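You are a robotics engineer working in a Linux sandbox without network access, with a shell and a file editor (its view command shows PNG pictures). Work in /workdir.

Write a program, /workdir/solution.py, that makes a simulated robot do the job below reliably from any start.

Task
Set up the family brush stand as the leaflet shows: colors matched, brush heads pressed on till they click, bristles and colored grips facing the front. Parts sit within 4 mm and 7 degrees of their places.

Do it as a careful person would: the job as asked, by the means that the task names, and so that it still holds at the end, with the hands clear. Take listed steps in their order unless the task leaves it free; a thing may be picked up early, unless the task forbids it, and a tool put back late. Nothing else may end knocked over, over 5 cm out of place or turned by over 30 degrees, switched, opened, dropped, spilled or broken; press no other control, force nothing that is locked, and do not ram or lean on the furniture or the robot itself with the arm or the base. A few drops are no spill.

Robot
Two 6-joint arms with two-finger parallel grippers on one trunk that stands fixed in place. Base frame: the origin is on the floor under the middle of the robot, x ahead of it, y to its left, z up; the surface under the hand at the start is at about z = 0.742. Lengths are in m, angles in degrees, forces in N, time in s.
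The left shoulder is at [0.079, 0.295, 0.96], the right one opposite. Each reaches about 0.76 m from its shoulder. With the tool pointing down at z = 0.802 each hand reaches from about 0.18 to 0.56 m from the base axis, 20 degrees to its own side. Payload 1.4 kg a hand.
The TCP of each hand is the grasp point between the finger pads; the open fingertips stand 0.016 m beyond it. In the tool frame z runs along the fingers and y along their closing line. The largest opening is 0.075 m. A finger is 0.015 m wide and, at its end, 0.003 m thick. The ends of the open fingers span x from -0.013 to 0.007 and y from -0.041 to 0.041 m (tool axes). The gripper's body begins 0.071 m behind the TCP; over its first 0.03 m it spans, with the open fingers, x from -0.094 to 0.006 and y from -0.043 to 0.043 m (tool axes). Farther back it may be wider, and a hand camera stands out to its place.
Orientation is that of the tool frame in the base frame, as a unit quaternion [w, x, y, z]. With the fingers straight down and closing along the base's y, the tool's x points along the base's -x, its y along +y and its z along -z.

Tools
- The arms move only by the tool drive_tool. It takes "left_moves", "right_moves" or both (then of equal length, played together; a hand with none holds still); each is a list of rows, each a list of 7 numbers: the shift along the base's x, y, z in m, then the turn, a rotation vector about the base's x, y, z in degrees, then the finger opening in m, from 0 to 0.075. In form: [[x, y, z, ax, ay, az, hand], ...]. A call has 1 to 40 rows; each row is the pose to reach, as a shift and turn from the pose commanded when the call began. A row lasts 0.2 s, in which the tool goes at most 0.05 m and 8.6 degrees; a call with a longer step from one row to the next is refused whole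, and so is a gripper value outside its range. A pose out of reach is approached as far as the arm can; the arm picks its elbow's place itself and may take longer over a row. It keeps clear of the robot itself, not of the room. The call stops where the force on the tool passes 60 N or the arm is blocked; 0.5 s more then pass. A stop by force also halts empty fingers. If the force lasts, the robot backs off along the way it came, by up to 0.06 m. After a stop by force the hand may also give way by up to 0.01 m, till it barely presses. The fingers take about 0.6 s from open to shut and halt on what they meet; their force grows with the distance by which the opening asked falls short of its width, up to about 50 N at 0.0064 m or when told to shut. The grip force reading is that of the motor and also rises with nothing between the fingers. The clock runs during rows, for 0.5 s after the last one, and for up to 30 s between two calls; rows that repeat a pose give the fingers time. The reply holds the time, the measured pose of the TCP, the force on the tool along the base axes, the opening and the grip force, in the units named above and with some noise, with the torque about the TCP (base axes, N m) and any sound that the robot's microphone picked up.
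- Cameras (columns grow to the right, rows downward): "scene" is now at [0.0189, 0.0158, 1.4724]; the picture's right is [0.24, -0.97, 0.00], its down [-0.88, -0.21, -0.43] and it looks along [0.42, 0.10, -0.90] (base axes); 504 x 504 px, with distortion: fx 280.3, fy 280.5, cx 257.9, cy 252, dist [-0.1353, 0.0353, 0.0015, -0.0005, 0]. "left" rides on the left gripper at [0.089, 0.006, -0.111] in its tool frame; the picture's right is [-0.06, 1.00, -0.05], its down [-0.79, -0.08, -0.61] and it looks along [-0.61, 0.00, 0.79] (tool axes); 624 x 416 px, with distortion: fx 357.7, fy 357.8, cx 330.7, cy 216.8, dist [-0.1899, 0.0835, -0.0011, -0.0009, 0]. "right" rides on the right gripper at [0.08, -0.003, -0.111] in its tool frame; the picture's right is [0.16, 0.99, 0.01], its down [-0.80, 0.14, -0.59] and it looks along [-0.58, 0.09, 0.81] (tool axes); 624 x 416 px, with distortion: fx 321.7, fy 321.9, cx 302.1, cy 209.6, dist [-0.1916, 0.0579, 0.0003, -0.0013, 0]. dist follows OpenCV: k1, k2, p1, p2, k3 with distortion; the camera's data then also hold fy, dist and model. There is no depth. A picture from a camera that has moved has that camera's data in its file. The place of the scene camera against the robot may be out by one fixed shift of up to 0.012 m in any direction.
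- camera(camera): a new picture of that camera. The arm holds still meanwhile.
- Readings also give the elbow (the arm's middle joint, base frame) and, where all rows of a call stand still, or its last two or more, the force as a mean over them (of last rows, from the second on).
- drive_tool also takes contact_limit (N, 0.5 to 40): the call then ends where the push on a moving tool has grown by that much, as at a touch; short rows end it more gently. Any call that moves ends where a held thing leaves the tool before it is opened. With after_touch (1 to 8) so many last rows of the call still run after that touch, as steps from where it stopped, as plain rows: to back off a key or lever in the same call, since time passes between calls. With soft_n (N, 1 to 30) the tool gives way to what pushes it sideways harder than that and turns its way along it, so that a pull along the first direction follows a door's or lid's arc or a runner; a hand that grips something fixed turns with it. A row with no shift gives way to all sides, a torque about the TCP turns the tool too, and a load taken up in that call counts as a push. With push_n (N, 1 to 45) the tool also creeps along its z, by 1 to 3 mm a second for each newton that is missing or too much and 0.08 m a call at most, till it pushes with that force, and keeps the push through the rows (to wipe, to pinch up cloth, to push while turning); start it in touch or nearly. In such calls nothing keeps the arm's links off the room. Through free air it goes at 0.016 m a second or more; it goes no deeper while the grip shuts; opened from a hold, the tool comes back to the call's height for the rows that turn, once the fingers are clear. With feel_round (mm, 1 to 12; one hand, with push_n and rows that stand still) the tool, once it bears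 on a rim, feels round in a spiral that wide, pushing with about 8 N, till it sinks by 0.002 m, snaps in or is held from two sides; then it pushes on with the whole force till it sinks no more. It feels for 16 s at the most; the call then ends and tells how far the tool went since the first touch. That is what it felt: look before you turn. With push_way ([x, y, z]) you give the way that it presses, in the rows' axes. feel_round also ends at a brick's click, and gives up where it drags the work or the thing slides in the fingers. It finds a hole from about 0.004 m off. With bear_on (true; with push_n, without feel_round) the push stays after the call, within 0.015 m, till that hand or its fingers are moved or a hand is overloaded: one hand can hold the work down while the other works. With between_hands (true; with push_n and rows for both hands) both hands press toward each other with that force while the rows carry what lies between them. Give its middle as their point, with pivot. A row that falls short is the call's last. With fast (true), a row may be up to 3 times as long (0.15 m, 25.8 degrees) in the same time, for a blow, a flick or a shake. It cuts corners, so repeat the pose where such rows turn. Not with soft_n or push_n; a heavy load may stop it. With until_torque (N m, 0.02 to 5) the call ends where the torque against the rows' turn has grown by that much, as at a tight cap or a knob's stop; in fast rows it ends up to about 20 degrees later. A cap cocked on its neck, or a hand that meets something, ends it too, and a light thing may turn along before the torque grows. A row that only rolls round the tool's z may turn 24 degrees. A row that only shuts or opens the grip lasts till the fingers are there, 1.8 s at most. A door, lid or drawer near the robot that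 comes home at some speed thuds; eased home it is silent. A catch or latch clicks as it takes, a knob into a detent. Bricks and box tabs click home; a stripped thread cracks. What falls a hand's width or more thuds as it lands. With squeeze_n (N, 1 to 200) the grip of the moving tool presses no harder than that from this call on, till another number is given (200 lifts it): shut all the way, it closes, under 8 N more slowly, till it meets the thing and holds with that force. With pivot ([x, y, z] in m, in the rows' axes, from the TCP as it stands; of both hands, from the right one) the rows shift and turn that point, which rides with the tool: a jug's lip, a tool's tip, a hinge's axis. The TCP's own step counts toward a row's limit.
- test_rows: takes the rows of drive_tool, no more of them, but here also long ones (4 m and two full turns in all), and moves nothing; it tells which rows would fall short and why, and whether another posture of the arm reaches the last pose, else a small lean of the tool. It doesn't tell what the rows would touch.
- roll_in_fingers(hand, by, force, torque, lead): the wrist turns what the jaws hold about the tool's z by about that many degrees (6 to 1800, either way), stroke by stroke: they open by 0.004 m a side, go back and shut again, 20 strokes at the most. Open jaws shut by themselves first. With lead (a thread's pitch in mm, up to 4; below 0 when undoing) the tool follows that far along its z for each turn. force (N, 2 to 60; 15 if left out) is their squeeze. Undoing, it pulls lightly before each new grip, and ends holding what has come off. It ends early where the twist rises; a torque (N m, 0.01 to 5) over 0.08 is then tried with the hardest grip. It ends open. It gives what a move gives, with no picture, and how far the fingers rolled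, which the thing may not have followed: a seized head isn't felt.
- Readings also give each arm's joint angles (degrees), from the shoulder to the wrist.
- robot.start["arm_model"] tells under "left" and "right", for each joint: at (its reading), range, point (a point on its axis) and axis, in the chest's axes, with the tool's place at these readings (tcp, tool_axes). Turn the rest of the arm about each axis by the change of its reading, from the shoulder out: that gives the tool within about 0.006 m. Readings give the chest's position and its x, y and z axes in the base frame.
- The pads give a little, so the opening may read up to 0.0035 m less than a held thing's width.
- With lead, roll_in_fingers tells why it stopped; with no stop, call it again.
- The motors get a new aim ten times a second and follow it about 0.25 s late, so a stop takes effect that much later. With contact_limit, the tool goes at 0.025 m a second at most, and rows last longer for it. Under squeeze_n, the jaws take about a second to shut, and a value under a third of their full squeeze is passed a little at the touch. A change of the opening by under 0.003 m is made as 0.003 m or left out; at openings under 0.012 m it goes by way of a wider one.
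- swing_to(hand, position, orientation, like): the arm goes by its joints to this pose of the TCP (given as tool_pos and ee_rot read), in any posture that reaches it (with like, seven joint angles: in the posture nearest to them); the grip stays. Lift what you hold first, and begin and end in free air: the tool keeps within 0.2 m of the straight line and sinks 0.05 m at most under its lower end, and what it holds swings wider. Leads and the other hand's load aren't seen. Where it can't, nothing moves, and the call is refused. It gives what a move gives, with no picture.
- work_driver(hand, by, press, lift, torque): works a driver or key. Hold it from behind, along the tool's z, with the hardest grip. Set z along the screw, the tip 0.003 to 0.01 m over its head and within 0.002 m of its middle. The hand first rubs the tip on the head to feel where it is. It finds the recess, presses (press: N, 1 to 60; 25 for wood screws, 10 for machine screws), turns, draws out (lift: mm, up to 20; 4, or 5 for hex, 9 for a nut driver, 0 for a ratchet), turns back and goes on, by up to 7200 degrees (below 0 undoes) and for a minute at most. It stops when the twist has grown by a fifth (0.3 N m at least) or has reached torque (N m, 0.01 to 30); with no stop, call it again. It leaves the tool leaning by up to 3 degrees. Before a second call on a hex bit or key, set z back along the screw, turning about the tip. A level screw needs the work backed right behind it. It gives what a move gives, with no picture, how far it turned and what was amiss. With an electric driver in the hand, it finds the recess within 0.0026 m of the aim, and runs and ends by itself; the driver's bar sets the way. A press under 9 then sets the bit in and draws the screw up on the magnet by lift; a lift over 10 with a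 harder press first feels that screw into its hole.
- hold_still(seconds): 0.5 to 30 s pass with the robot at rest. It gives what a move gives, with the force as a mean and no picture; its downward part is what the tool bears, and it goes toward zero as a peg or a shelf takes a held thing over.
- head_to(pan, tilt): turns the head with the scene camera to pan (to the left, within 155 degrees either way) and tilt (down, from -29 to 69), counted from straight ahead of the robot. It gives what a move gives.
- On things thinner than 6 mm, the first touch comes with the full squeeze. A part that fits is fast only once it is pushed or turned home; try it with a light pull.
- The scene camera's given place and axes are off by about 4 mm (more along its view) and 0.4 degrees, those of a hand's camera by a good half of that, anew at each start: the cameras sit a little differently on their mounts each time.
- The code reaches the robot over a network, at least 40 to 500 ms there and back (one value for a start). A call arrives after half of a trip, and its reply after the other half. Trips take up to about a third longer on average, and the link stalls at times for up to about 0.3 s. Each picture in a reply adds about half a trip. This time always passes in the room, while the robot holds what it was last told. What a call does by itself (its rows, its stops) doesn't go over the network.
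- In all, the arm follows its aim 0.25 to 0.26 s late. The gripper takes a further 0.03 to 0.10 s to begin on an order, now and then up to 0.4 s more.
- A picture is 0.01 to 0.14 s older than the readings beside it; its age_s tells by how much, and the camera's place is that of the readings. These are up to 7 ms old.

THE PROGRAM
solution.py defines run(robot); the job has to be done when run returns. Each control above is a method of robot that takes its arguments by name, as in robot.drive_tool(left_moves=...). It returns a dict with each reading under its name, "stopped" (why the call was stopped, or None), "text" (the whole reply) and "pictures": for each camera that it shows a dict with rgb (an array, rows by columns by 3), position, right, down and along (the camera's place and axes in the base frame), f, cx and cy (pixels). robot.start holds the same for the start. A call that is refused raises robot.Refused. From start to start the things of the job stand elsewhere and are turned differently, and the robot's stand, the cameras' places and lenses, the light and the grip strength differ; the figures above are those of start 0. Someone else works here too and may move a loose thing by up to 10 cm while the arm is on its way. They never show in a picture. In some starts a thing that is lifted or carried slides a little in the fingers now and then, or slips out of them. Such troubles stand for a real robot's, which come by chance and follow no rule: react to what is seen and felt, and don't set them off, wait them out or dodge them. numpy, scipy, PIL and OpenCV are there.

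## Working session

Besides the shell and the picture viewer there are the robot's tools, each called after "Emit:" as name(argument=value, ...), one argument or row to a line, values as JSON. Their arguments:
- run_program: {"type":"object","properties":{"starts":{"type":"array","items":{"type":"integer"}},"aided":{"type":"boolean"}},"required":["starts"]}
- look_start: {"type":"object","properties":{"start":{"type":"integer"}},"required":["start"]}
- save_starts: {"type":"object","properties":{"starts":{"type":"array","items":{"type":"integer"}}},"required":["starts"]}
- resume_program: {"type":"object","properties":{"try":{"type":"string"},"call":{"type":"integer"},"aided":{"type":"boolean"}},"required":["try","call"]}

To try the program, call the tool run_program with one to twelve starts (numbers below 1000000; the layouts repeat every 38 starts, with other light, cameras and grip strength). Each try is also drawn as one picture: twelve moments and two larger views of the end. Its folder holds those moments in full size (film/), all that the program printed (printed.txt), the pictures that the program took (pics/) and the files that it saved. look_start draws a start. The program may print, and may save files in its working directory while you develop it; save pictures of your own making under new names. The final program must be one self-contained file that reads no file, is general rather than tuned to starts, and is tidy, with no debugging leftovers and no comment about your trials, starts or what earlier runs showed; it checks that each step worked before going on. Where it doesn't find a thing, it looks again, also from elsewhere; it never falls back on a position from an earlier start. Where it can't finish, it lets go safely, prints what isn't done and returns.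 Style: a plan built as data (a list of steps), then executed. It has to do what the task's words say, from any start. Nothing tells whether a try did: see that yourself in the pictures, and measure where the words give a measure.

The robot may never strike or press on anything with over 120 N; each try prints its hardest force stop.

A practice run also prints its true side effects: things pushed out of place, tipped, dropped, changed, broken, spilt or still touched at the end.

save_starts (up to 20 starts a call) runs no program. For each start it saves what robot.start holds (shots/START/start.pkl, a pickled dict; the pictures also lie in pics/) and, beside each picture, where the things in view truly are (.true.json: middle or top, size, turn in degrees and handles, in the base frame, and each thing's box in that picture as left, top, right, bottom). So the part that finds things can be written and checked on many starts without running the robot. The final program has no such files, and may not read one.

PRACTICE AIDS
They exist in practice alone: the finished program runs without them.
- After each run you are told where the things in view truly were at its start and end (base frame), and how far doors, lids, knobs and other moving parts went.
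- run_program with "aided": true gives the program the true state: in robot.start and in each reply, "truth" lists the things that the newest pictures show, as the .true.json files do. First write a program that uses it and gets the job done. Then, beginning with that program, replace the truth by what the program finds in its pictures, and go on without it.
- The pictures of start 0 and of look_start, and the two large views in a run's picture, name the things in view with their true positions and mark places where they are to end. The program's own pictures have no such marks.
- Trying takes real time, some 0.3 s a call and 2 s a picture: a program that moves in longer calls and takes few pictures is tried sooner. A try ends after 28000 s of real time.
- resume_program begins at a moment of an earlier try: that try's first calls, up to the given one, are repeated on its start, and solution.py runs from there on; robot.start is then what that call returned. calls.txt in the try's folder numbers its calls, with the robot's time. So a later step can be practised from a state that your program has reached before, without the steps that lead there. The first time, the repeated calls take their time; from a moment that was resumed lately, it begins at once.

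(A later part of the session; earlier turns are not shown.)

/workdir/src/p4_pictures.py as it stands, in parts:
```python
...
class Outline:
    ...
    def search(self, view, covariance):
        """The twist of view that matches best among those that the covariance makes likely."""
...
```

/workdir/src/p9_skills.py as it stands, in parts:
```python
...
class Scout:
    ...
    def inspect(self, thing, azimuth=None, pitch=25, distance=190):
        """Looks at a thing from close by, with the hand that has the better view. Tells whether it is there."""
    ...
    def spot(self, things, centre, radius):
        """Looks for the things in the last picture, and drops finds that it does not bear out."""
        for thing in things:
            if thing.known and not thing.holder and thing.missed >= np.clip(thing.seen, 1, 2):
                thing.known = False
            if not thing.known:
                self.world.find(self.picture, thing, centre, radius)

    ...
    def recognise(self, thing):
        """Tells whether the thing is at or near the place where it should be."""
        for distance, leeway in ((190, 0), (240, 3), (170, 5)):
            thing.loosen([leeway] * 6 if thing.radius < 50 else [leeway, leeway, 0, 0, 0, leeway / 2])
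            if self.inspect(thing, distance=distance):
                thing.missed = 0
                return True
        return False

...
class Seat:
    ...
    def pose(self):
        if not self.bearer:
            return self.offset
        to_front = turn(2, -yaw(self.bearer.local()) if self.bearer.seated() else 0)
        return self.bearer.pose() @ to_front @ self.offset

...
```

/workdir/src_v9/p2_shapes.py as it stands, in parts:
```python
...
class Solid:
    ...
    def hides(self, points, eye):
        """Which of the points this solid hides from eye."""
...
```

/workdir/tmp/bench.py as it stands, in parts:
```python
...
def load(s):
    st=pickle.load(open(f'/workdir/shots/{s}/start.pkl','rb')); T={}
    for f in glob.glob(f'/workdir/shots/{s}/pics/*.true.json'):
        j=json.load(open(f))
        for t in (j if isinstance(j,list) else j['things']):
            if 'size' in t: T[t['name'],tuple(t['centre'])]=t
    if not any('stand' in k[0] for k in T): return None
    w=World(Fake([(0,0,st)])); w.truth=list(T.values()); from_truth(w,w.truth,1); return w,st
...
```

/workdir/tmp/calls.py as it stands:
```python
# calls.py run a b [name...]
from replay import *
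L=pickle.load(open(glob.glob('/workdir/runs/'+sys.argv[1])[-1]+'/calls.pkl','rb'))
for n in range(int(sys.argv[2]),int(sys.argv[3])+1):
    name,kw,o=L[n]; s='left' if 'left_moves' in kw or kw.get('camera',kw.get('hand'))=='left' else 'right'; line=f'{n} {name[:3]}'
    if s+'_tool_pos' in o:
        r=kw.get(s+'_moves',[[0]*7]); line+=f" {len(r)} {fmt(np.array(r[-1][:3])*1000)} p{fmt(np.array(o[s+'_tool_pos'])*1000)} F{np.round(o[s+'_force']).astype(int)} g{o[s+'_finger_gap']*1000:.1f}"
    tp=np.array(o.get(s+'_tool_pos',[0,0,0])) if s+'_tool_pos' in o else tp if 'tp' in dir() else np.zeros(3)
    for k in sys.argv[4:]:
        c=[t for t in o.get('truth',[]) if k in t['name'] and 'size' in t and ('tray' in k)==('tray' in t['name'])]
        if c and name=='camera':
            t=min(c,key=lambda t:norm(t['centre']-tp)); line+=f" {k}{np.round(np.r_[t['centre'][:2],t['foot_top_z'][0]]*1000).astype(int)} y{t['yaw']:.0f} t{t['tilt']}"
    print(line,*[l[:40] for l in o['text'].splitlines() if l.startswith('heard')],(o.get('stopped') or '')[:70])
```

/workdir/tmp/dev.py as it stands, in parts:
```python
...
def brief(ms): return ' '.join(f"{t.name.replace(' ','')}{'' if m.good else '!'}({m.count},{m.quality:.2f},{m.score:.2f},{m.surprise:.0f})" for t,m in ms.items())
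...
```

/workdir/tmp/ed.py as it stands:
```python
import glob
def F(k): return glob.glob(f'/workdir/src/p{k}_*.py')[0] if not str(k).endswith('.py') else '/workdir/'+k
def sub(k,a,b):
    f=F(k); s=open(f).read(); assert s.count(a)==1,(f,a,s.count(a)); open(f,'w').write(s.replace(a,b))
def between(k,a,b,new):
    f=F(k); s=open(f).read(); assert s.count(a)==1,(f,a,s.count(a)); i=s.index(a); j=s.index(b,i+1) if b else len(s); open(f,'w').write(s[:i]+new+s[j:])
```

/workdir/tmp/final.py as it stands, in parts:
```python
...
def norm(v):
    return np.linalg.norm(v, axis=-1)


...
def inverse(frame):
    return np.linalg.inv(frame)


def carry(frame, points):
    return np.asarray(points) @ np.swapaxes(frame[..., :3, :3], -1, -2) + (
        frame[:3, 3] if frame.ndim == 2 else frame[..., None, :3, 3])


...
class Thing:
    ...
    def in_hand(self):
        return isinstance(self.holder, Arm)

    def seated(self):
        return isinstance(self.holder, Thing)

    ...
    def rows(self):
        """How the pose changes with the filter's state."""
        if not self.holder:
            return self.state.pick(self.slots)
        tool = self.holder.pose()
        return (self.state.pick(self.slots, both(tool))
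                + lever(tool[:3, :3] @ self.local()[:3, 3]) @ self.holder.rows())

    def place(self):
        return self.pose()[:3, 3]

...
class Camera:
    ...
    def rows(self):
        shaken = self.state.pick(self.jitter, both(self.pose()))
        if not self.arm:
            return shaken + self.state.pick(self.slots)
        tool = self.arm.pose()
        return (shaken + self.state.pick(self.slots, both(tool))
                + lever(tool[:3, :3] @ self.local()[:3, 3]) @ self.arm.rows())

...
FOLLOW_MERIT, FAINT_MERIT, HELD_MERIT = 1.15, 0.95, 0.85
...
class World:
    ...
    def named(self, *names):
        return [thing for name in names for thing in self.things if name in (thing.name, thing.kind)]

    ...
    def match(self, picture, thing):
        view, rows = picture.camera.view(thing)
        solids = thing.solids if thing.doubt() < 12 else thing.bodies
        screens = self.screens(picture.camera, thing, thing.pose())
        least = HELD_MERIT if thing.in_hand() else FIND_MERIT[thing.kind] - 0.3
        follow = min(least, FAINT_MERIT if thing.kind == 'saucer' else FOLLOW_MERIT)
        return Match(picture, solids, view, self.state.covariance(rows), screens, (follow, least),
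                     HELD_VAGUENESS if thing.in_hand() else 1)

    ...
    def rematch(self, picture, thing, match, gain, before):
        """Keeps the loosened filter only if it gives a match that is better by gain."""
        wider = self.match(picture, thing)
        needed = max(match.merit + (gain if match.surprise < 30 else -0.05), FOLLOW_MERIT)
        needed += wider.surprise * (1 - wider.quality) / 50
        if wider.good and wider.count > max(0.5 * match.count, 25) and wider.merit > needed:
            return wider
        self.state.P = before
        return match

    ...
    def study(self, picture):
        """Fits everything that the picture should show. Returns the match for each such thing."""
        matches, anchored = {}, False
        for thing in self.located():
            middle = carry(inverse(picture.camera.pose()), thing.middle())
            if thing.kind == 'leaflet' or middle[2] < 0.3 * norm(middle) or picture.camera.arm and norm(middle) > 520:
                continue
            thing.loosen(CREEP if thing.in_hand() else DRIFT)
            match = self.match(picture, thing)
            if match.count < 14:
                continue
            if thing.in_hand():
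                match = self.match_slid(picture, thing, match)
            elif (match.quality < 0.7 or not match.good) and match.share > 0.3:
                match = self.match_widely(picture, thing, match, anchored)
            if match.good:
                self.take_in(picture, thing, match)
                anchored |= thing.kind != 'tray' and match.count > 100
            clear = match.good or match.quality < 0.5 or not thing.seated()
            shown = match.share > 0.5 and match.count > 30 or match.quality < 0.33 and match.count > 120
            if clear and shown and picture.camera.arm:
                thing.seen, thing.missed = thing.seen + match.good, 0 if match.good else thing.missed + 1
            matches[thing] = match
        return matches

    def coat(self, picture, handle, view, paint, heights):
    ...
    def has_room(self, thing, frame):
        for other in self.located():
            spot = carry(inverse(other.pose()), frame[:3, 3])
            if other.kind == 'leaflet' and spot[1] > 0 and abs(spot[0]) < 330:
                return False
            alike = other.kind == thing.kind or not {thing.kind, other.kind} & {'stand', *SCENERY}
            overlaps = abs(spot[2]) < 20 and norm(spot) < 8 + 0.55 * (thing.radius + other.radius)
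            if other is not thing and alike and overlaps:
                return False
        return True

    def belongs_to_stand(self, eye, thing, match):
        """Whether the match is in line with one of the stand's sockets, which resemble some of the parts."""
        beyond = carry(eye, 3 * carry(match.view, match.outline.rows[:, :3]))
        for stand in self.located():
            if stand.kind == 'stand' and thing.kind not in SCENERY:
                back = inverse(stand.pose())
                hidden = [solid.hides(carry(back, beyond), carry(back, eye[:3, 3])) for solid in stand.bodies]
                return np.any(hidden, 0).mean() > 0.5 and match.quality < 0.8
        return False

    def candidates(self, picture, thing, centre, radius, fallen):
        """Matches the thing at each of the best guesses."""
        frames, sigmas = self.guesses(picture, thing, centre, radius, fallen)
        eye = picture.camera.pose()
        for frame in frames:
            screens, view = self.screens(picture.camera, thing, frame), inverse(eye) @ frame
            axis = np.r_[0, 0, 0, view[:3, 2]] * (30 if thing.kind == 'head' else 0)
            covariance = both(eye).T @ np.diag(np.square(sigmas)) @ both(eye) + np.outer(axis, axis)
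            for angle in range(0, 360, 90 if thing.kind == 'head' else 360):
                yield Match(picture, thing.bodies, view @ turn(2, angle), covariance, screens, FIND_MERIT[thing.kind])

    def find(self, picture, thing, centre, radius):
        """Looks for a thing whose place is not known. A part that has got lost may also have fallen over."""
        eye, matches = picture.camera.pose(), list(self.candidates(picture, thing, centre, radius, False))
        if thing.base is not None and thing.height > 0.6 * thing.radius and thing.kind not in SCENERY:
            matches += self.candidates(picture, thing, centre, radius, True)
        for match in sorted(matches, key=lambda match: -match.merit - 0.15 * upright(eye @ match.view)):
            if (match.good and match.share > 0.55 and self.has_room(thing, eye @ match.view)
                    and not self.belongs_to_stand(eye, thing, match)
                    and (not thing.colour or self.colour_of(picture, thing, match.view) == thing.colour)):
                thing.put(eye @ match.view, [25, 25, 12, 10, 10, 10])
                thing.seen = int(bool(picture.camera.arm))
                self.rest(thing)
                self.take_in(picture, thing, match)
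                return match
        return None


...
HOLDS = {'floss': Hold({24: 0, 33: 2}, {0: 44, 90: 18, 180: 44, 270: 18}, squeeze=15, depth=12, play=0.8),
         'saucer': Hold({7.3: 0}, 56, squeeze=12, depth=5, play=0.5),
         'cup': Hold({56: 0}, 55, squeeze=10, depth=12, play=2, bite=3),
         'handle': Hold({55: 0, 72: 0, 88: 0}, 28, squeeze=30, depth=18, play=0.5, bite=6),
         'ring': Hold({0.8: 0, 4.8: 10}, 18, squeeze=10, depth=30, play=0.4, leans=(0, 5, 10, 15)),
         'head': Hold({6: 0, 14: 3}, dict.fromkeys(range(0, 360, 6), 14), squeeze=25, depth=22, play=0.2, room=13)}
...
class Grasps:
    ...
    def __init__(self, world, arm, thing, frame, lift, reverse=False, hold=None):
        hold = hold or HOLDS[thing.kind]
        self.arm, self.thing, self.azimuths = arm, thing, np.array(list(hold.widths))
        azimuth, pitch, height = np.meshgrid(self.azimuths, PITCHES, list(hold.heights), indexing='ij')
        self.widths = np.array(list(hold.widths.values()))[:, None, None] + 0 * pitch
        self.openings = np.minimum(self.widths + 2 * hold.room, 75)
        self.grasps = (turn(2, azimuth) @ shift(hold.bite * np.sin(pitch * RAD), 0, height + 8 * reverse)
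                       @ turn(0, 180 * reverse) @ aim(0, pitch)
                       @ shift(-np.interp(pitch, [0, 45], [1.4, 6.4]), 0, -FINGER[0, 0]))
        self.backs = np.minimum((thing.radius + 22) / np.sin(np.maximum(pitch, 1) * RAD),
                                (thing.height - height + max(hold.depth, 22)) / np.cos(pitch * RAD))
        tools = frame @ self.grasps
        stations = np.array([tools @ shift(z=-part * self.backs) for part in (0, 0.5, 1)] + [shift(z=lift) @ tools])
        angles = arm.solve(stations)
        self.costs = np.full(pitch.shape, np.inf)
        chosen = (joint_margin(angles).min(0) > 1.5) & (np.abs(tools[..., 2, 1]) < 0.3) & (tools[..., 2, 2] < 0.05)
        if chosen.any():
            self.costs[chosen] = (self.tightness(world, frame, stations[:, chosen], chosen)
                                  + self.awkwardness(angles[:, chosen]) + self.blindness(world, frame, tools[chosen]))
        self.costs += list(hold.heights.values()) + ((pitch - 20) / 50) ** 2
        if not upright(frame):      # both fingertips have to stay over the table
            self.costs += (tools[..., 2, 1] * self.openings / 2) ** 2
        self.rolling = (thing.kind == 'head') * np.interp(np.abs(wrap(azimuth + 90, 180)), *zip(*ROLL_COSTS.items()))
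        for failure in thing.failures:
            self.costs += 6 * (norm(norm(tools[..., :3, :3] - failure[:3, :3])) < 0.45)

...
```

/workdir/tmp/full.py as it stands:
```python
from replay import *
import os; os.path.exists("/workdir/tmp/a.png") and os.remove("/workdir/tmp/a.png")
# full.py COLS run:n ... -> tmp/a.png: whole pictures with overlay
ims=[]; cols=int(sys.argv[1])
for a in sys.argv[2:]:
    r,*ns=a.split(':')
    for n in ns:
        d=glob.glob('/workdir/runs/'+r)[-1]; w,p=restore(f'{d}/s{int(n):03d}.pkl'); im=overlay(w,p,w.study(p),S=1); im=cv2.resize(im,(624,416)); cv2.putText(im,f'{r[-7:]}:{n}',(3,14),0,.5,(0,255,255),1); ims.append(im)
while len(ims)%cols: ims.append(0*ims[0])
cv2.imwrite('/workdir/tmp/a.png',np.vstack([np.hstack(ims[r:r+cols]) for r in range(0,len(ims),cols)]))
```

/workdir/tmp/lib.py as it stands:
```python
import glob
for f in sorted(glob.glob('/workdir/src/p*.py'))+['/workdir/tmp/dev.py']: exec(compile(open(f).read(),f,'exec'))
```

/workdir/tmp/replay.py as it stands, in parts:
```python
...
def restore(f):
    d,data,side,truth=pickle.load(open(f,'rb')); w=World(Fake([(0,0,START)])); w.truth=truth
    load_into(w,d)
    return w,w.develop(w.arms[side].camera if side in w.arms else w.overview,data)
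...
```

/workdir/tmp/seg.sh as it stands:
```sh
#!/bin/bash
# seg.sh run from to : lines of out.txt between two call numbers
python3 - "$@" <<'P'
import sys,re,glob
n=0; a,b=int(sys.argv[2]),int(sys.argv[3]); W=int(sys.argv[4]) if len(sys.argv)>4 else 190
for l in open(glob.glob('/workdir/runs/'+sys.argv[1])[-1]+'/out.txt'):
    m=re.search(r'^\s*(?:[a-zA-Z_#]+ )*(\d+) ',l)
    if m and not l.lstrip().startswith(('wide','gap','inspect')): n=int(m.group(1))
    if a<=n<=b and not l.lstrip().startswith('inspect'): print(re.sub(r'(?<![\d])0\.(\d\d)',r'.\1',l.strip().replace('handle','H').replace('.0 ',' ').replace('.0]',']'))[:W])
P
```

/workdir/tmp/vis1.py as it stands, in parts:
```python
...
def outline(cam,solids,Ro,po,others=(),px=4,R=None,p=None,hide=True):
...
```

```bash
cd /workdir && grep -n "class Match" -A64 src/p5_filter.py | cut -d- -f2-; cat tmp/replay.py | cut -c1-200 | head -30; cat tmp/bench.py | cut -c1-200 | head -30
```

```text
199:class Match:
    """The fit of a thing's outline to a picture, starting from a view with a covariance.

    least is the merit that a good fit needs, or a pair of them: after a narrow and after a wide search.
    """

    def __init__(self, picture, solids, view, covariance, screens, least, vagueness=1):
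        self.start, self.view, self.good = view, view, False
        self.quality = self.surprise = self.score = self.share = self.merit = 0.0
        outline = Outline(picture, solids, view, screens)
        self.count = len(outline)
        if self.count < 14:
            return
        distance = norm(view[:3, 3])
        floor = picture.camera.floor * np.r_[[distance] * 3, 1, 1, 1] * vagueness
        swell = np.hypot(0.2, 0.06 * picture.focal[0] / distance)
        twist = outline.search(view, covariance + np.diag(floor ** 2))
        least = np.interp(outline.spread, [1.5, 5], np.broadcast_to(least, 2))
        for reach in (3, 2, 1.5):
            if reach > 1.5:
                outline = Outline(picture, solids, nudge(view, twist), screens)
            if len(outline) < 14:
                return
            pixels, normals, slopes = outline.lay(nudge(view, twist))
            offsets, found = picture.edges(pixels, normals, reach)
            wanted = offsets + slopes @ twist
            for _ in range(4):
                errors = wanted - slopes @ twist
                weights = found / (1 + (errors / (0.3 * reach)) ** 2) ** 1.5 / (0.1 + 0.002 * len(outline))
                # All edges of one outline may lie a little too far out or in together.
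                common = slopes.T @ weights / (weights.sum() + 1 / swell ** 2)
                information = slopes.T @ (weights[:, None] * (slopes - common))
                softening = np.linalg.inv(np.eye(6) + information * floor ** 2)
                self.information = softening @ information
                self.pull = softening @ (slopes - common).T @ (weights * wanted)
                scaled = np.linalg.solve(np.eye(6) + self.information @ covariance, self.pull)
                twist = covariance @ scaled + floor ** 2 * scaled
        self.view, self.surprise, self.count = nudge(view, twist), twist @ scaled, len(outline)
        self.quality = np.mean(found & (np.abs(wanted - slopes @ twist) < 0.7))
        self.score = outline.scores(self.view, np.zeros((1, 6)), 0)[0]
        self.outline, self.share, self.merit = outline, len(outline) / outline.whole, self.score + self.quality
        self.good = bool(self.quality > 0.42 and self.merit > least and self.surprise < 30)

exec(open('/workdir/tmp/lib.py').read())
class Fake:
    def __init__(s,L): s.start=L[0][2]
def replay(f,init=True):
    L=pickle.load(open(f,'rb')); w=World(Fake(L)); T={}
    for _,_,o in L:
        for t in o.get('truth',[]):
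            if 'size' in t: T.setdefault((t['name'],)+(tuple(np.round(np.array(t['centre'][:2])*100)) if t['name']=='brush head' else ()),t)
    w.truth=list(T.values())
    if init: from_truth(w,w.truth)
    for n,(name,kw,o) in enumerate(L):
        if name=='drive_tool':
            a=w.arms['left' if 'left_moves' in kw else 'right']; q=a.q; a.listen(o)
            if norm(a.q-q)>2: a.command=a.q+DRAG*np.sign(a.q-q)
        if name=='camera':
            c=kw['camera']; cam=w.overview if c=='scene' else w.arms[c].camera
            yield n,w,w.develop(cam,o['pictures'][c])
START=pickle.load(open('/workdir/shots/0/start.pkl','rb'))
def restore(f):
    d,data,side,truth=pickle.load(open(f,'rb')); w=World(Fake([(0,0,START)])); w.truth=truth
    load_into(w,d)
    return w,w.develop(w.arms[side].camera if side in w.arms else w.overview,data)
if __name__=='__main__':
    for f in sys.argv[1:]:
        for n,w,p in replay(f'/workdir/runs/{f}/calls.pkl'):
            ms=w.study(p); overlay(w,p,ms,f'/workdir/runs/{f}/r{n:03d}')
            if len(sys.argv)==2: print(n,p.camera.name,f'F{p.fm.quality:.2f},{p.fm.surprise:.0f}' if hasattr(p,'fm') else '',brief(ms))
        for t in w.things: print(t.name,difference(t.pose(),true_pose(t.true)),end='; ')
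        print([w.state.x[a.camera.slots] for a in w.arms.values()])
from replay import *
import json,os
from multiprocessing import Pool
cv2.setNumThreads(1)
def load(s):
    st=pickle.load(open(f'/workdir/shots/{s}/start.pkl','rb')); T={}
    for f in glob.glob(f'/workdir/shots/{s}/pics/*.true.json'):
        j=json.load(open(f))
        for t in (j if isinstance(j,list) else j['things']):
            if 'size' in t: T[t['name'],tuple(t['centre'])]=t
    if not any('stand' in k[0] for k in T): return None
    w=World(Fake([(0,0,st)])); w.truth=list(T.values()); from_truth(w,w.truth,1); return w,st
def one(s):
    r=load(s); out=[]
    if not r: return out
    w,st=r
    for side in SIDES:
        p=w.develop(w.arms[side].camera,st['pictures'][side]); ms=w.study(p); ms=w.study(p)
        for t,m in ms.items():
            if m.share>0.85 and m.quality>.4: out.append((t.kind,s,side[0],m.merit,m.quality,t.name,norm(m.view[:3,3])))
    return out
if __name__=='__main__':
    S=[d for d in os.listdir('/workdir/shots') if glob.glob(f'/workdir/shots/{d}/pics/*.true.json') and os.path.exists(f'/workdir/shots/{d}/start.pkl')]
    R=sum(Pool(2).map(one,S),[]); print(len(S)); pickle.dump(R,open('bench.pkl','wb'))
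    for k in RANKS:
        r=sorted([x for x in R if x[0]==k],key=lambda x:x[3])
        if r: print(k,len(r),'need',FIND_MERIT[k],'pct',np.percentile([x[3] for x in r],[10,50]).round(2),*[f'{x[1]}{x[2]}{x[5][0]}:{x[3]:.2f}/{x[4]:.2f}' for x in r[:7]])
```

```bash
cd /workdir/tmp && cat > e.py <<'E'
from ed import *
sub('7','''        follow = min(least, FAINT_MERIT if thing.kind == 'saucer' else FOLLOW_MERIT)
''','''        faint = thing.kind == 'saucer' or thing.kind in ('head', 'handle') and thing.seated()
        follow = min(least, FAINT_MERIT if faint else FOLLOW_MERIT)
''')
sub('7',"spot[1] > 0 and abs(spot[0]) < 330","spot[1] > -12 and abs(spot[0]) < 330")
sub('9','''        for distance, leeway in ((190, 0), (240, 3), (170, 5)):
''','''        in_place = [(25, 190, 0), (-10, 170, 0), (10, 210, 0)][:3 if thing.seated() else 1]
        for pitch, distance, leeway in in_place + [(25, 240, 3), (25, 170, 5)]:
''')
sub('9','if self.inspect(thing, distance=distance):','if self.inspect(thing, pitch=pitch, distance=distance):')
E
python3 e.py && cat > t.py <<'E'
from replay import *
w,p=restore('/workdir/runs/055_start88/s611.pkl'); L=w.named('leaflet')[0]
for h in w.named('head'): print(carry(inverse(L.pose()),h.place()))
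for n in (588,590,592):
    w,p=restore(f'/workdir/runs/055_start88/s{n}.pkl'); print(n,brief(w.study(p)))
for n in (594,596,598,600,602,604):
    w,p=restore(f'/workdir/runs/055_start88/s{n}.pkl'); w.study(p); h=[h for h in w.named('head') if not h.known][0]; m=w.find(p,h,h.place(),200); print(n,m and (m.merit,h.place()))
E
python3 t.py; cd ..; tmp/seg.sh '055_*t88' 366 384 170 | cut -c1-170;  tmp/seg.sh '055_*t81' 688 790 150 | cut -c1-150
```

```text
[-38.41  13.05   1.35]
[ 298.71 -250.57    3.82]
[ 232.13 -214.63    4.01]
588 tray(151,0.85,0.73,3) pinkhandle(66,0.80,1.12,0) bluehandle(64,0.83,0.91,0) greenhandle(30,0.83,0.77,2) pinkring(44,0.91,1.55,0) bluering(77,0.92,1.32,0) greenring(38,0.92,1.65,0) head(116,0.66,0.46,2) head(54,0.85,1.13,1)
590 pinkhandle(61,0.79,1.24,0) bluehandle(72,0.85,0.98,1) greenhandle(44,0.80,1.27,0) pinkring(40,0.93,1.48,0) bluering(63,0.84,1.31,0) greenring(61,0.93,1.68,0) head!(100,0.68,0.54,0)
592 pinkhandle(44,0.82,1.06,1) bluehandle(33,0.76,0.61,0) pinkring(48,0.94,1.62,0) bluering(57,0.95,1.48,1) head!(106,0.38,0.50,8)
594 None
596 None
598 None
600 None
602 None
604 (np.float64(1.681863963678588), array([681.54,  28.66, 777.4 ]))
366 l pinkH(37,.81,.67,9) pinkring(81,.78,1.46,0) [-2 4.1 3.1 0] [-0.3 4.4 2.6 -1.2] est[4.4 5.7 57.4 0.3 -0.2 0.7] true[6 6 57 97.5] tilt 1,0
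368 l pinkH(101,.76,.91,4) pinkring(81,.78,1.38,1) [-1.7 4.2 2.9 0] [-0.5 4.4 2.5 -1.1] est[1.8 2.9 32.3 0.1 -0.1 0.3] true[3 3 32 96.5] tilt 1,0
372 l pinkH(99,.69,.94,2) pinkring(81,.70,1.32,1) [-0.8 4.7 2.9 0] [-0.5 4.5 2.5 -1.1] est[0.7 0.2 32.3 -0.8 0.1 0] true[1 0 32 96.5] tilt 1,0
377 l pinkH(96,.72,.90,1) pinkring(81,.69,1.29,0) [-1.6 4.6 3.1 0] [-0.5 4.4 2.5 -1.1] est[-0.2 0.2 32.4 0.3 -0.2 -1.6] true[1 0 32 94.5] tilt 0,0
TROUBLE 377 the pink H is not where it was ['work_on', 'advance', 'insert', 'insert']
stand_on 378 pink ring [635 10 746.2]
380 l pinkH(172,.59,.84,8) pinkring(80,.72,1.45,0) [-4 2.5 3.4 0] [-0.8 4.4 2.6 -1.2] est[-20.2 -89.9 -132.3 0.5 0.6 20.6] true[-17 -88 -133 117.5] tilt 0,0
382 l pinkH(129,.91,1.05,7) pinkring(80,.90,1.36,1) [-3.3 3.4 1.8 0] [-1 4.3 2.7 -1.2] est[-18.3 -90 -160 -0.2 -0.1 20.8] true[-16 -89 -159 117.5] tilt 1,0
384 l pinkH(127,.91,1.04,6) pinkring(80,.78,1.31,1) [-3.4 3.5 1.7 0] [-1.1 4.3 2.7 -1.3] est[-18.3 -91.9 -160.1 -0.2 -0.1 19.6] true[-16 -91 -159 116.5] tilt 1,0
689 r head(114,.96,1.47,1) [6.2 1.5 0.7 -61.8]
grasp 689 head right pitch 55 z 28 q [62.9 55 91.3 51.5 122.2 -67] doubt 5.4
692 r head(124,.94,1.59,6) [6.6 1.6 0.6 -58.1]
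694 r head(140,.94,1.60,5) [6.8 1.6 0.6 -57.5]
696 r head(148,.91,1.54,3) [6.9 1.6 0.6 -57]
TROUBLE 702 the fingers do not get to the head ['work_on', 'advance', 'grasp', 'grasp', 'reach', 'reach']
706 r head(119,.93,1.71,1) [6.9 1.6 0.7 -56.8]
709 r head(110,.92,1.20,1) [6.8 1.6 0.8 -57.1]
grasp 709 head right pitch 55 z 28 q [63 54.8 91.7 50.9 122.3 -67.1] doubt 5.4
712 r head(122,.94,1.66,1) [6.7 1.5 0.9 -58.8]
714 r head(140,.92,1.64,2) [6.9 1.5 0.9 -58.2]
716 r head(148,.91,1.48,2) [6.9 1.5 1 -57.8]
TROUBLE 722 the fingers do not get to the head ['work_on', 'advance', 'grasp', 'grasp', 'reach', 'reach']
726 r head(119,.92,1.65,1) [6.9 1.4 1 -57.5]
729 r head(114,.79,1.11,2) [6.9 1.4 0.9 -57.7]
grasp 729 head right pitch 90 z 8 q [34.3 41.6 99.7 44 90.5 81.1] doubt 5.4
732 r head(131,.94,1.73,11) [6.2 0.8 1.3 -58.2]
734 r head(142,.95,1.65,4) [6 0.8 1.3 -57.8]
736 r head(151,.95,1.41,4) [5.9 0.8 1.3 -57.4]
739 r head(124,.95,1.65,13) [5.4 0.9 2 -57.5]
gap 12.2 in hand [0.2 0 -2 -0.6 -1.7 -0.4]
741 r head(124,.93,1.57,1) [5.9 1.2 2.5 -57.4]
stand_on 741 head [230 136.8 751.7]
743 r head(124,.81,1.59,1) [3.6 2.2 2.5 -61.4]
745 r head(125,.94,1.69,0) [3.1 2.6 2 -61.2]
750 r head(124,.94,1.65,1) [3.7 3.1 2 -60.5]
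753 r head(124,.95,1.65,1) [3.3 2.5 2.1 -60.1]
755 r head(124,.95,1.65,1) [3.3 2.5 2 -59.9]
759 r head(132,.95,1.72,2) [3.7 3.3 2.5 -60.2]
762 r head!(107,.00,.00,0) [3.7 3.4 2.5 -60.2]
grasp 762 head left pitch 50 z 21 q [64.9 55.3 97 62.5 106.1 -19.4] doubt 3.5
766 l head(140,.86,1.49,17) [3.2 3.4 2.5 -60]
768 l head(156,.87,1.46,5) [3 3.5 2.5 -59.8]
770 l head(163,.87,1.28,3) [3 3.4 2.6 -59.7]
TROUBLE 776 the fingers do not get to the head ['work_on', 'advance', 'grasp', 'grasp', 'reach', 'reach']
780 l head(136,.85,1.50,4) [2.9 3.4 2.6 -59.3]
783 l head(115,.47,.82,4) [2.8 3.3 2.3 -59]
grasp 783 head left pitch 55 z 28 q [64 52.5 98.2 60.1 102.3 -23.5] doubt 5.4
786 l head(141,.90,1.51,26) [2.7 2.4 1.6 -58.6]
788 l head(153,.87,1.49,7) [2.7 2.8 1.8 -58.3]
790 l head(164,.85,1.38,1) [2.7 2.9 1.9 -58.2]
```

```bash
cd /workdir; tmp/seg.sh '055_*t81' 518 545 130 | cut -c1-130; python3 tmp/calls.py '055_*t81' 693 703 'brush head' | cut -c1-170; python3 tmp/calls.py '055_*t81' 767 777 'brush head' | cut -c1-170;  python3 tmp/full.py 2 055_start81:525 055_start81:696 055_start81:762 055_start81:770 && echo drawn
```

```text
519 r head!(57,.14,-.05,0) head(67,.84,1.57,0) [5.3 1 4.5 0.1]
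521 r head!(79,.09,.10,4) head(109,.87,1.58,2) [5.2 0.9 4.3 0.1]
grasp 521 head right pitch 95 z 6 q [22.6 44.5 96 43.3 98.8 -66.2] doubt 5.4
524 r head!(66,.23,.10,1) head(120,.80,1.60,2) [5.2 0.9 4 -128.4]
TROUBLE 525 the head is not where it was ['work_on', 'advance', 'grasp', 'grasp', 'reach', 'reach', 'confirm']
528 r head!(83,.16,.01,3) [15.2 -14 32.5 -89.5]
530 r head!(72,.19,.14,2) [15.2 -14 32.5 -89.5]
532 r head!(49,.37,.17,34) [15.2 -14 32.5 -89.5]
534 r  [15.2 -14 32.5 -89.5]
found 534 head 2.58 [483.2 -254.7 758.6] [7.2 3.3 -2.9 -88.4]
536 r head(69,.94,1.66,4) [3.8 3.6 0.5 -88.7]
538 r head(63,.87,1.64,5) [3.1 3.2 1.4 -87]
540 r head(114,.79,1.67,4) [5.4 0.2 3.4 -131.2]
grasp 540 head right pitch 90 z 8 q [19.7 43.5 95.7 44.6 92.6 -69.8] doubt 5.4
543 r head(124,.98,1.94,3) [5 0.1 3.9 5.6]
545 r head(138,.96,1.83,1) [4.9 0 4 5]
693 dri 7 [9.8 -17.1 -24.8] p[321.3 -40.3 773.1] F[0 0 1] g40.1 
694 cam brush head[316 -36 739] y47 t91 
695 dri 6 [4.9 -6.7 -11.0] p[325.2 -45.8 765.1] F[-1  0  1] g40.1 
696 cam brush head[316 -36 739] y47 t91 
697 dri 4 [1.6 5.3 7.3] p[325.6 -45.8 765.3] F[-3  1  5] g39.9 
698 dri 4 [-0.1 0.3 0.1] p[325.7 -45.9 765.3] F[-3  2  4] g39.9 
699 dri 4 [0.0 0.0 0.0] p[325.7 -45.8 765.3] F[-2  0  4] g39.9 
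700 dri 4 [-0.0 0.0 0.0] p[325.9 -45.6 765.2] F[-3  3  4] g39.9 
701 dri 4 [-0.0 0.0 0.0] p[325.8 -45.7 765.3] F[-2  2  3] g40.1 
702 dri 4 [-0.0 -0.0 -0.0] p[325.9 -45.7 765.3] F[-2  1  3] g39.9 
703 dri 1 [-2.3 2.7 3.3] p[325.6 -45.5 765.5] F[-2  1  2] g40.1 
767 dri 7 [-0.7 23.9 -18.4] p[216.0 96.1 768.1] F[-1 -1  0] g39.7 
768 cam brush head[225  98 739] y-179 t91 
769 dri 7 [-0.6 10.6 -11.9] p[216.4 103.9 760.1] F[ 1 -4  7] g39.5 
770 cam brush head[225  98 739] y-179 t91 
771 dri 4 [-0.7 -4.4 4.5] p[215.5 105.5 760.3] F[-1  0  2] g39.7 
772 dri 4 [-0.3 -0.2 0.0] p[214.7 105.8 759.8] F[-1  0  2] g39.7 
773 dri 4 [0.1 0.1 0.0] p[214.7 105.8 759.8] F[-1 -1  5] g39.7 
774 dri 4 [-0.2 -0.2 -0.0] p[214.6 105.8 759.8] F[-1 -2  4] g39.7 
775 dri 4 [0.0 0.0 0.0] p[214.5 105.6 759.8] F[ 0 -1  5] g39.7 
776 dri 4 [0.1 0.1 0.0] p[214.6 105.7 759.8] F[-1 -1  3] g39.7 
777 dri 1 [-0.5 -3.7 4.6] p[214.4 105.3 760.2] F[ 0 -1  2] g39.7 Traceback (most recent call last):
  File "/workdir/tmp/full.py", line 8, in <module>
    d=glob.glob('/workdir/runs/'+r)[-1]; w,p=restore(f'{d}/s{int(n):03d}.pkl'); im=overlay(w,p,w.study(p),S=1); im=cv2.resize(im,(624,416)); cv2.putText(im,f'{r[-7:]}:{n}',(3,14),0,.5,(0,255,255),1); ims.append(im)
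                                             ~~~~~~~^^^^^^^^^^^^^^^^^^^^^^^^^^
  File "/workdir/tmp/replay.py", line 20, in restore
    d,data,side,truth=pickle.load(open(f,'rb')); w=World(Fake([(0,0,START)])); w.truth=truth
                                  ~~~~^^^^^^^^
FileNotFoundError: [Errno 2] No such file or directory: '/workdir/runs/055_start81/s525.pkl'
```

```bash
cd /workdir; python3 - <<'E'
import pickle
L=pickle.load(open('runs/055_start81/calls.pkl','rb')); last=None
for n,(name,kw,o) in enumerate(L):
    if name=='camera':
        h=sorted([(round(t['centre'][0]*100),round(t['centre'][1]*100),round(t['centre'][2]*100),t['tilt']>30) for t in o['truth'] if t['name']=='brush head'])
        f=[x for x in h if x[3]]
        if f!=last and n<560 and h: print(n,h)
        if h: last=f
E
grep -n "grasp\|twist\|hook\|stand_on\|heard\|DONE" runs/055_start81/out.txt | cut -d: -f2- | cut -c1-60 | tail -n +22 | tr '\n' ';'
```

```text
4 [(42, -21, 78, False), (43, -12, 79, False), (44, -26, 78, False)]
506 [(43, -24, 75, True), (47, -29, 76, True), (48, -1, 95, False)]
552 [(43, -24, 79, True), (47, -29, 76, True), (48, -1, 95, False)]
554 [(23, 10, 78, True), (47, -29, 76, True), (48, -1, 95, False)]
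556 [(23, 10, 75, True), (47, -29, 76, True), (48, -1, 95, False)]
DONE 379 714s blue handle est[-0.7 -0.2 0.3 0.0 -0.1 -0.6] t;DONE 383 726s green handle est[-1.0 0.6 0.2 0.1 -0.1 0.3] tr; twist 396 head -54.0; grasp 396 head left pitch 30 z 21 q [52.1 60.2 62.0 29.5 10; grasp 432 head right pitch 30 z 21 q [17.6 46.2 89.2 49.0 5;   ## 461 heard: snap;DONE 466 934s head est[0.0 0.0 -0.0 -0.0 0.0 -0.1] true[-0.2; twist 471 head 96.0; grasp 471 head right pitch 0 z 29 q [13.7 47.6 85.5 50.0 89; grasp 521 head right pitch 95 z 6 q [22.6 44.5 96.0 43.3 98;TROUBLE 525 the head is not where it was ['work_on', 'advanc; grasp 540 head right pitch 90 z 8 q [19.7 43.5 95.7 44.6 92; stand_on 552 head [230.0 136.8 751.7]; grasp 585 head left pitch 50 z 21 q [63.3 51.9 100.5 58.2 1; stand_on 603 head [305.0 -155.0 748.7]; grasp 624 head left pitch 35 z 21 q [58.9 46.3 92.4 8.5 69.;   ## 650 heard: snap;DONE 655 1389s head est[-0.0 0.0 0.0 -0.0 0.0 -0.1] true[-0.; grasp 658 head right pitch 85 z 14 q [-10.5 48.3 91.0 44.7 ; stand_on 672 head [346.0 -61.0 751.7]; grasp 689 head right pitch 55 z 28 q [62.9 55.0 91.3 51.5 1;TROUBLE 702 the fingers do not get to the head ['work_on', '; grasp 709 head right pitch 55 z 28 q [63.0 54.8 91.7 50.9 1;TROUBLE 722 the fingers do not get to the head ['work_on', '; grasp 729 head right pitch 90 z 8 q [34.3 41.6 99.7 44.0 90; stand_on 741 head [230.0 136.8 751.7]; grasp 762 head left pitch 50 z 21 q [64.9 55.3 97.0 62.5 10;TROUBLE 776 the fingers do not get to the head ['work_on', '; grasp 783 head left pitch 55 z 28 q [64.0 52.5 98.2 60.1 10; stand_on 800 head [365.0 -200.0 748.6]; grasp 823 head right pitch 35 z 21 q [14.8 18.6 146.8 -16.3;   ## 863 heard: snap;DONE 868 1923s head est[0.0 0.0 -0.0 -0.0 -0.0 -0.3] true[-0;DONE 878 1948s pink handle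 est[-0.5 -0.2 0.6 0.0 -0.2 -1.5] ;DONE 891 2000s blue handle est[-0.3 -0.6 0.3 -0.0 -0.1 -0.4];DONE 900 2028s green handle est[-0.9 0.5 0.3 -0.0 -0.2 0.7] ;DONE 902 2034s head est[0.0 -0.0 -0.3 -0.1 -0.1 1.6] true[-0;DONE 904 2039s head est[0.0 -0.1 -0.1 -0.2 0.1 0.9] true[-0.;DONE 906 2043s head est[-0.0 -0.0 -0.1 0.1 -0.1 -0.4] true[-;DONE 908 2048s pink ring est[-0.1 -0.0 -0.3 -0.4 -0.0 85.1] ;DONE 910 2054s blue ring est[0.4 -0.1 -0.1 0.0 0.3 156.0] tr;DONE 912 2059s green ring est[-0.1 0.3 -0.1 -0.5 -0.1 172.7];DONE 915 2069s floss est[-0.4 -0.6 0.4 -0.1 -0.0 179.9] true;DONE 917 2074s saucer est[-1.2 0.1 1.1 -0.1 0.0 167.3] true[;DONE 919 2078s cup est[0.2 -0.4 -0.2 -0.2 -0.1 153.9] true[0;
```

```bash
cd /workdir; tmp/seg.sh '055_*t81' 469 508 130 | cut -c1-130; python3 - <<'E'
import pickle
L=pickle.load(open('runs/055_start81/calls.pkl','rb'))
for n in range(480,507):
    name,kw,o=L[n]
    if name=='camera': print(n,[([round(x*1000) for x in t['centre']],t['yaw'],t['tilt']) for t in o['truth'] if t['name']=='brush head' and t['centre'][2]<.9])
    else: print(n,len(kw['right_moves']),[round(x*1000) for x in o['right_tool_pos']],[round(x) for x in o['right_force']],round(o['right_finger_gap']*1000,1))
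E
python3 tmp/full.py 2 $(ls runs/055_start81/s4[89]*.pkl runs/055_start81/s50[0-6].pkl | tail -4 | sed 's/.*\/s\([0-9]*\).pkl/055_start81:\1/') && echo drawn
```

```text
469 r head(93,.90,1.71,1) [4.4 2.3 2.4 1.3]
471 r head(92,.91,1.58,0) [4.4 2.3 2.3 -1.2]
twist 471 head 96.0
grasp 471 head right pitch 0 z 29 q [13.7 47.6 85.5 50 89.8 -5.2] doubt 0.9
474 r head(81,.90,1.60,0) [4.4 2.3 2.4 -1]
476 r head(111,.91,1.50,0) [4.4 2.2 2.5 -0.9]
478 r head(134,.93,1.36,2) [4.3 2.2 2.5 -0.9]
484 r head!(42,.31,.57,6) [4.1 1.6 2.4 0.1]
gap 13 in hand [-0 -0.6 -0.2 0.2 -0.2 0]
486 r head(44,.43,.74,8) [2.8 1.3 2 -0.4]
488 r head(49,.47,.69,2) [3.3 0.4 2.4 -0.2]
490 r head(57,.54,.81,2) [4.6 1.1 1.8 -0.7]
wide head .88,1->1.47 [-0 0.5 0.8 -8.6 -1.3 1.1]
492 r head(57,.56,.91,13) [6.4 -2.9 0.5 -1.1]
500 r head(56,.52,1.06,2) [6.3 -3.2 1.5 -0.9]
502 r head!(42,.31,.74,1) [6 -3 1 -0.9]
506 r head!(72,.24,.07,1) head!(48,.50,1.05,39) [1.4 31.6 31.6 25]
480 3 [429, -213, 778] [0, 0, -1] 39.9
481 3 [425, -214, 776] [-1, 0, -1] 39.9
482 3 [427, -215, 776] [0, -1, 0] 39.9
483 2 [426, -215, 776] [-1, 0, -1] 13.0
484 [([426, -214, 783], -69.0, 1), ([440, -260, 783], -89.0, 0)]
485 20 [426, -214, 777] [2, 0, 0] 13.0
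486 [([427, -214, 785], -38.0, 0), ([440, -260, 783], -89.0, 0)]
487 21 [428, -217, 778] [2, 0, -1] 13.0
488 [([429, -215, 786], -4.0, 1), ([440, -260, 783], -89.0, 0)]
489 19 [428, -217, 778] [2, 0, -1] 13.0
490 [([429, -215, 787], 27.0, 2), ([440, -260, 783], -89.0, 0)]
491 3 [427, -216, 777] [0, 0, 0] 13.0
492 [([428, -213, 786], 28.0, 2), ([440, -260, 783], -89.0, 0)]
493 4 [426, -216, 777] [0, 0, -1] 13.0
494 4 [427, -216, 779] [1, 0, 1] 13.0
495 4 [427, -214, 777] [1, 0, 0] 13.0
496 3 [426, -214, 778] [1, 1, 0] 13.0
497 3 [426, -215, 778] [0, 0, -1] 13.0
498 3 [427, -215, 778] [0, 0, 0] 13.0
499 3 [426, -214, 778] [0, 0, 0] 13.0
500 [([427, -210, 787], 27.0, 8), ([440, -260, 783], -89.0, 0)]
501 5 [427, -214, 775] [0, 0, 2] 13.0
502 [([428, -210, 784], 27.0, 8), ([440, -260, 783], -89.0, 0)]
503 1 [427, -214, 775] [-1, 0, 0] 13.0
504 2 [427, -214, 775] [0, 0, 0] 40.1
505 17 [424, -205, 856] [0, 0, -1] 40.1
506 [([432, -245, 754], 1.0, 87), ([472, -293, 757], -155.0, 106)]
drawn
```

View /workdir/tmp/a.png

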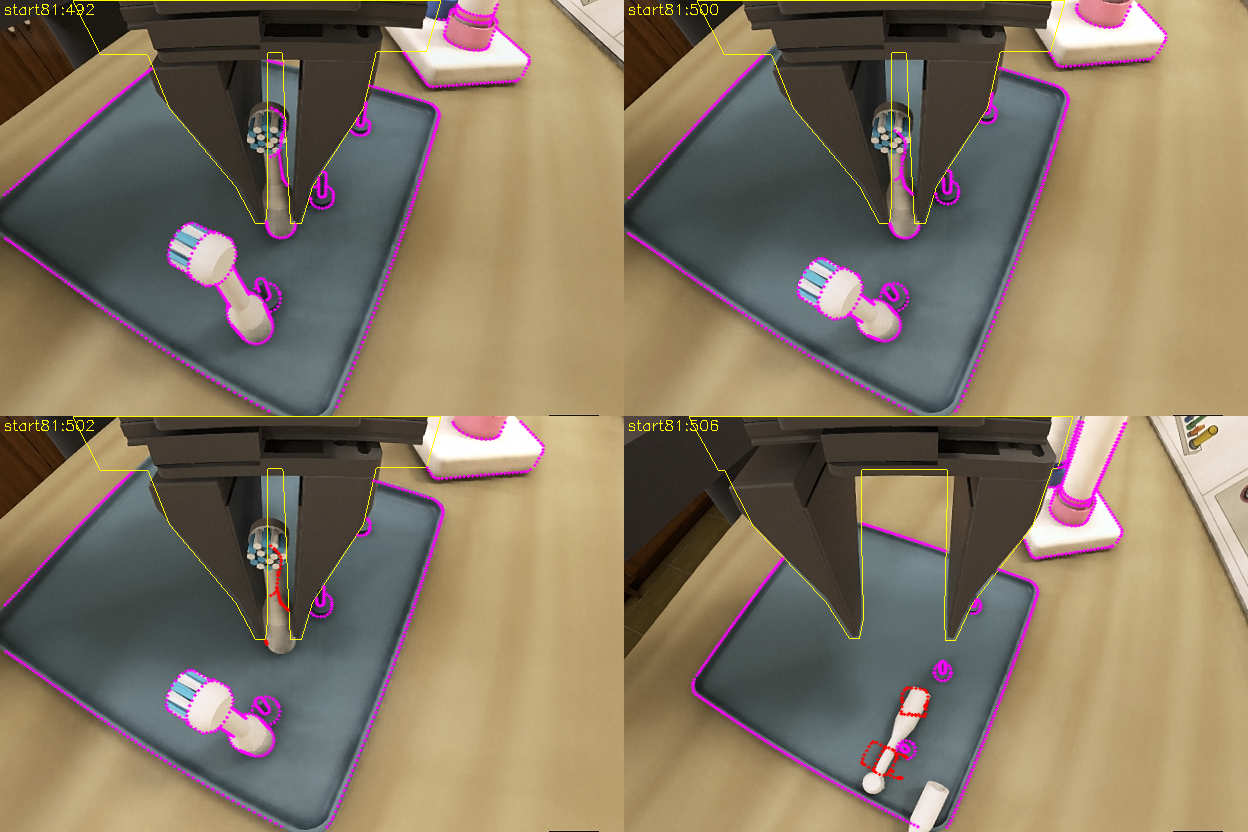

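```bash
cd /workdir; cat > tmp/sw.py <<'E'
import glob,re,collections,pickle,numpy as np
P=collections.Counter()
for f in sorted(glob.glob('runs/04[4-9]*/out.txt')+glob.glob('runs/05*/out.txt')):
    L=open(f).read().splitlines(); held=None
    for i,l in enumerate(L):
        m=re.match(r'\s*grasp \d+ (.*) (left|right) pitch (\d+)',l)
        if m:
            name,pitch=m.group(1),int(m.group(3)); held=None
            if name=='head': P[pitch]+=1
        if l.strip().startswith('gap'): held=name
        if 'DONE' in l or 'inspect' in l or 'twist' in l: held=None
        m=re.match(r'\s*wide (.*) ([\d.-]+),(\d+)->([\d.]+) \[(.*)\]',l)
        if m and m.group(1)==held:
            v=np.array(m.group(5).split(),float)
            if np.linalg.norm(v[3:])>3:
                nx=next(x for x in L[i+1:] if re.match(r'\s+\d+ [lr] ',x))
                q=re.findall(held.replace(' ','')+r'!?\(([^)]*)\)',nx); e=re.search(r'est\[(.*?)\]',nx); t=re.search(r'tilt (\d+)',nx)
                et=round(float(np.hypot(*np.array(e.group(1).split(),float)[3:5]))) if e else '-'
                print(f[5:16],nx.split()[0],held,pitch,m.group(2),m.group(4),round(np.linalg.norm(v[3:])),q[-1:],'est',et,'true',t and t.group(1))
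print(sorted(P.items()))
E
python3 tmp/sw.py | sed 's/_start/ /' | tail -60
```

```text
050 38 45 floss 15 1.68 2.18 8 ['88,0.83,1.36,9'] est - true None
050 43 422 head 30 1.10 1.46 6 ['83,0.86,0.61,7'] est - true None
050 43 508 head 0 0.82 1.33 8 ['64,0.53,0.80,16'] est - true None
050 45 337 blue ring 40 1.08 1.47 6 ['40,0.60,0.87,4'] est 15 true 2
050 46 423 pink ring 45 1.03 1.53 7 ['41,0.66,0.87,5'] est 6 true 0
050 47 379 pink ring 30 1.57 1.99 7 ['63,0.62,1.37,6'] est 3 true 1
050 48 320 blue ring 45 1.10 1.73 11 ['70,0.76,0.97,3'] est 10 true 2
050 48 602 head 50 1.29 1.62 5 ['155,0.78,0.58,2'] est 2 true 0
052 45 639 head 40 1.28 1.63 6 ['149,0.87,0.86,2'] est 2 true 1
052 58 358 blue ring 45 0.96 1.56 17 ['63,0.63,0.93,14'] est 8 true 0
052 58 551 head 20 0.31 1.91 9 ['92,0.74,0.80,2'] est - true None
052 58 553 head 20 0.31 1.83 8 ['89,0.79,0.81,1'] est - true None
052 58 639 head 25 1.48 1.96 17 ['113,0.70,1.26,6'] est - true None
052 59 394 pink handle 30 1.12 2.26 8 ['309,0.85,1.41,13'] est 8 true 8
052 59 518 blue ring 25 1.94 2.40 3 ['68,0.91,1.49,5'] est 1 true 2
052 59 670 head 30 1.25 1.63 4 ['55,0.84,0.79,5'] est - true None
052 60 105 cup 40 1.41 1.87 6 ['205,0.61,1.26,6'] est - true None
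054 63 490 green ring 45 1.71 2.06 3 ['86,0.66,1.40,2'] est 2 true 2
054 63 545 head 45 1.18 1.52 3 ['55,0.91,0.61,1'] est 3 true 1
054 65 713 head 45 1.04 1.42 5 ['38,0.92,0.50,5'] est 9 true 1
054 66 371 pink ring 50 1.54 1.90 8 ['81,0.58,1.32,3'] est - true None
054 66 664 head 40 1.04 1.52 6 ['69,0.71,0.81,5'] est 6 true 1
054 73 259 pink handle 35 1.39 1.75 4 ['269,0.66,1.09,5'] est 3 true 1
054 73 353 green ring 35 1.79 2.19 3 ['61,0.75,1.44,1'] est 1 true 1
054 73 436 pink ring 45 1.26 2.03 4 ['35,0.71,1.32,4'] est 2 true 2
054 74 46 floss 25 2.11 2.46 4 ['72,0.85,1.61,3'] est 7 true 2
054 80 549 pink ring 50 1.38 1.90 5 ['80,0.68,1.22,7'] est 4 true 2
055 81 492 head 0 0.88 1.47 9 ['57,0.56,0.91,13'] est - true None
055 81 559 head 90 2.16 2.57 8 ['119,0.87,1.70,8'] est - true None
055 83 307 pink ring 45 1.61 2.06 11 ['82,0.80,1.26,19'] est 11 true 10
055 84 336 blue ring 45 1.20 1.82 17 ['74,0.74,1.08,17'] est - true None
055 86 107 floss 50 1.95 2.69 7 ['165,0.95,1.74,11'] est 7 true 5
055 87 287 green ring 40 1.36 1.84 9 ['74,0.66,1.18,11'] est 1 true 1
055 89 40 floss 35 2.01 2.38 8 ['113,0.83,1.55,9'] est - true None
055 89 495 green ring 45 1.21 1.74 4 ['74,0.62,1.11,1'] est 1 true 1
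[(0, 7), (5, 4), (10, 3), (15, 9), (20, 5), (25, 5), (30, 17), (35, 26), (40, 24), (45, 56), (50, 34), (55, 5), (85, 1), (90, 4), (95, 1)]
```

```bash
cd /workdir/tmp && cat > e.py <<'E'
from ed import *
sub('7','''        if wider.good and wider.count > max(0.5 * match.count, 25) and wider.merit > needed:
''','''        sharp = wider.quality > 0.6 or not thing.in_hand()
        if wider.good and sharp and wider.count > max(0.5 * match.count, 25) and wider.merit > needed:
''')
sub('8','''        self.costs += list(hold.heights.values()) + ((pitch - 20) / 50) ** 2
''','''        self.costs += list(hold.heights.values()) + ((pitch - 20) / 50) ** 2
        if thing.kind == 'head':    # the fingers hide a head that lies in line with them
            self.costs += np.interp(pitch, [0, 20], [2.5, 0])
''')
sub('7','''            if clear and shown and picture.camera.arm:
                thing.seen, thing.missed = thing.seen + match.good, 0 if match.good else thing.missed + 1
''','''            if clear and shown and picture.camera.arm:
                thing.seen, thing.missed = thing.seen + match.good, 0 if match.good else thing.missed + 1
            elif thing.seated() and match.good and match.quality > 0.65 and match.count > 60:
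                thing.missed = 0
''')
between('7','    def belongs_to_stand(','    def candidates(','''    def is_decoy(self, eye, thing, match):
        """Whether the match may stem from the stand's sockets or the leaflet's drawings, which resemble the parts."""
        beyond = carry(eye, 3 * carry(match.view, match.outline.rows[:, :3]))
        for other in self.named('stand', 'leaflet'):
            if other.known and thing.kind in HOLDS and match.quality < 0.8:
                back = inverse(other.pose())
                hidden = [solid.hides(carry(back, beyond), carry(back, eye[:3, 3])) for solid in other.bodies]
                if np.any(hidden, 0).mean() > 0.5:
                    return True
        return False

''')
sub('7','self.belongs_to_stand(eye','self.is_decoy(eye')
E
python3 e.py && grep -n "def hides" -A14 ../src/p2_shapes.py | cut -d- -f2- && python3 t.py | tail -3
```

```text
82:    def hides(self, points, eye):
        """Which of the points this solid hides from eye."""
        back = inverse(self.at)
        points, eye = carry(back, points), carry(back, eye)
        ways = eye - points + 1e-9
        a, b = (self.low - points) / ways, (self.high - points) / ways
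        enter, leave = np.maximum(np.minimum(a, b).max(1), 0), np.minimum(np.maximum(a, b).min(1), 1)
        result = leave > enter
        if result.any():
            along = enter[result, None] + (leave - enter)[result, None] * np.linspace(0.01, 0.99, 40)
            probes = points[result, None] + ways[result, None] * along[..., None]
            radii = norm(np.maximum(np.abs(probes[..., :2]) - self.core, 0)) / self.CELL
            heights = (probes[..., 2] - self.low[2]) / self.CELL + 1
            result[result] = self.section[np.round(heights).astype(int), np.minimum(
                np.round(radii).astype(int), self.section.shape[1] - 1)].any(1)
600 None
602 None
604 None
```

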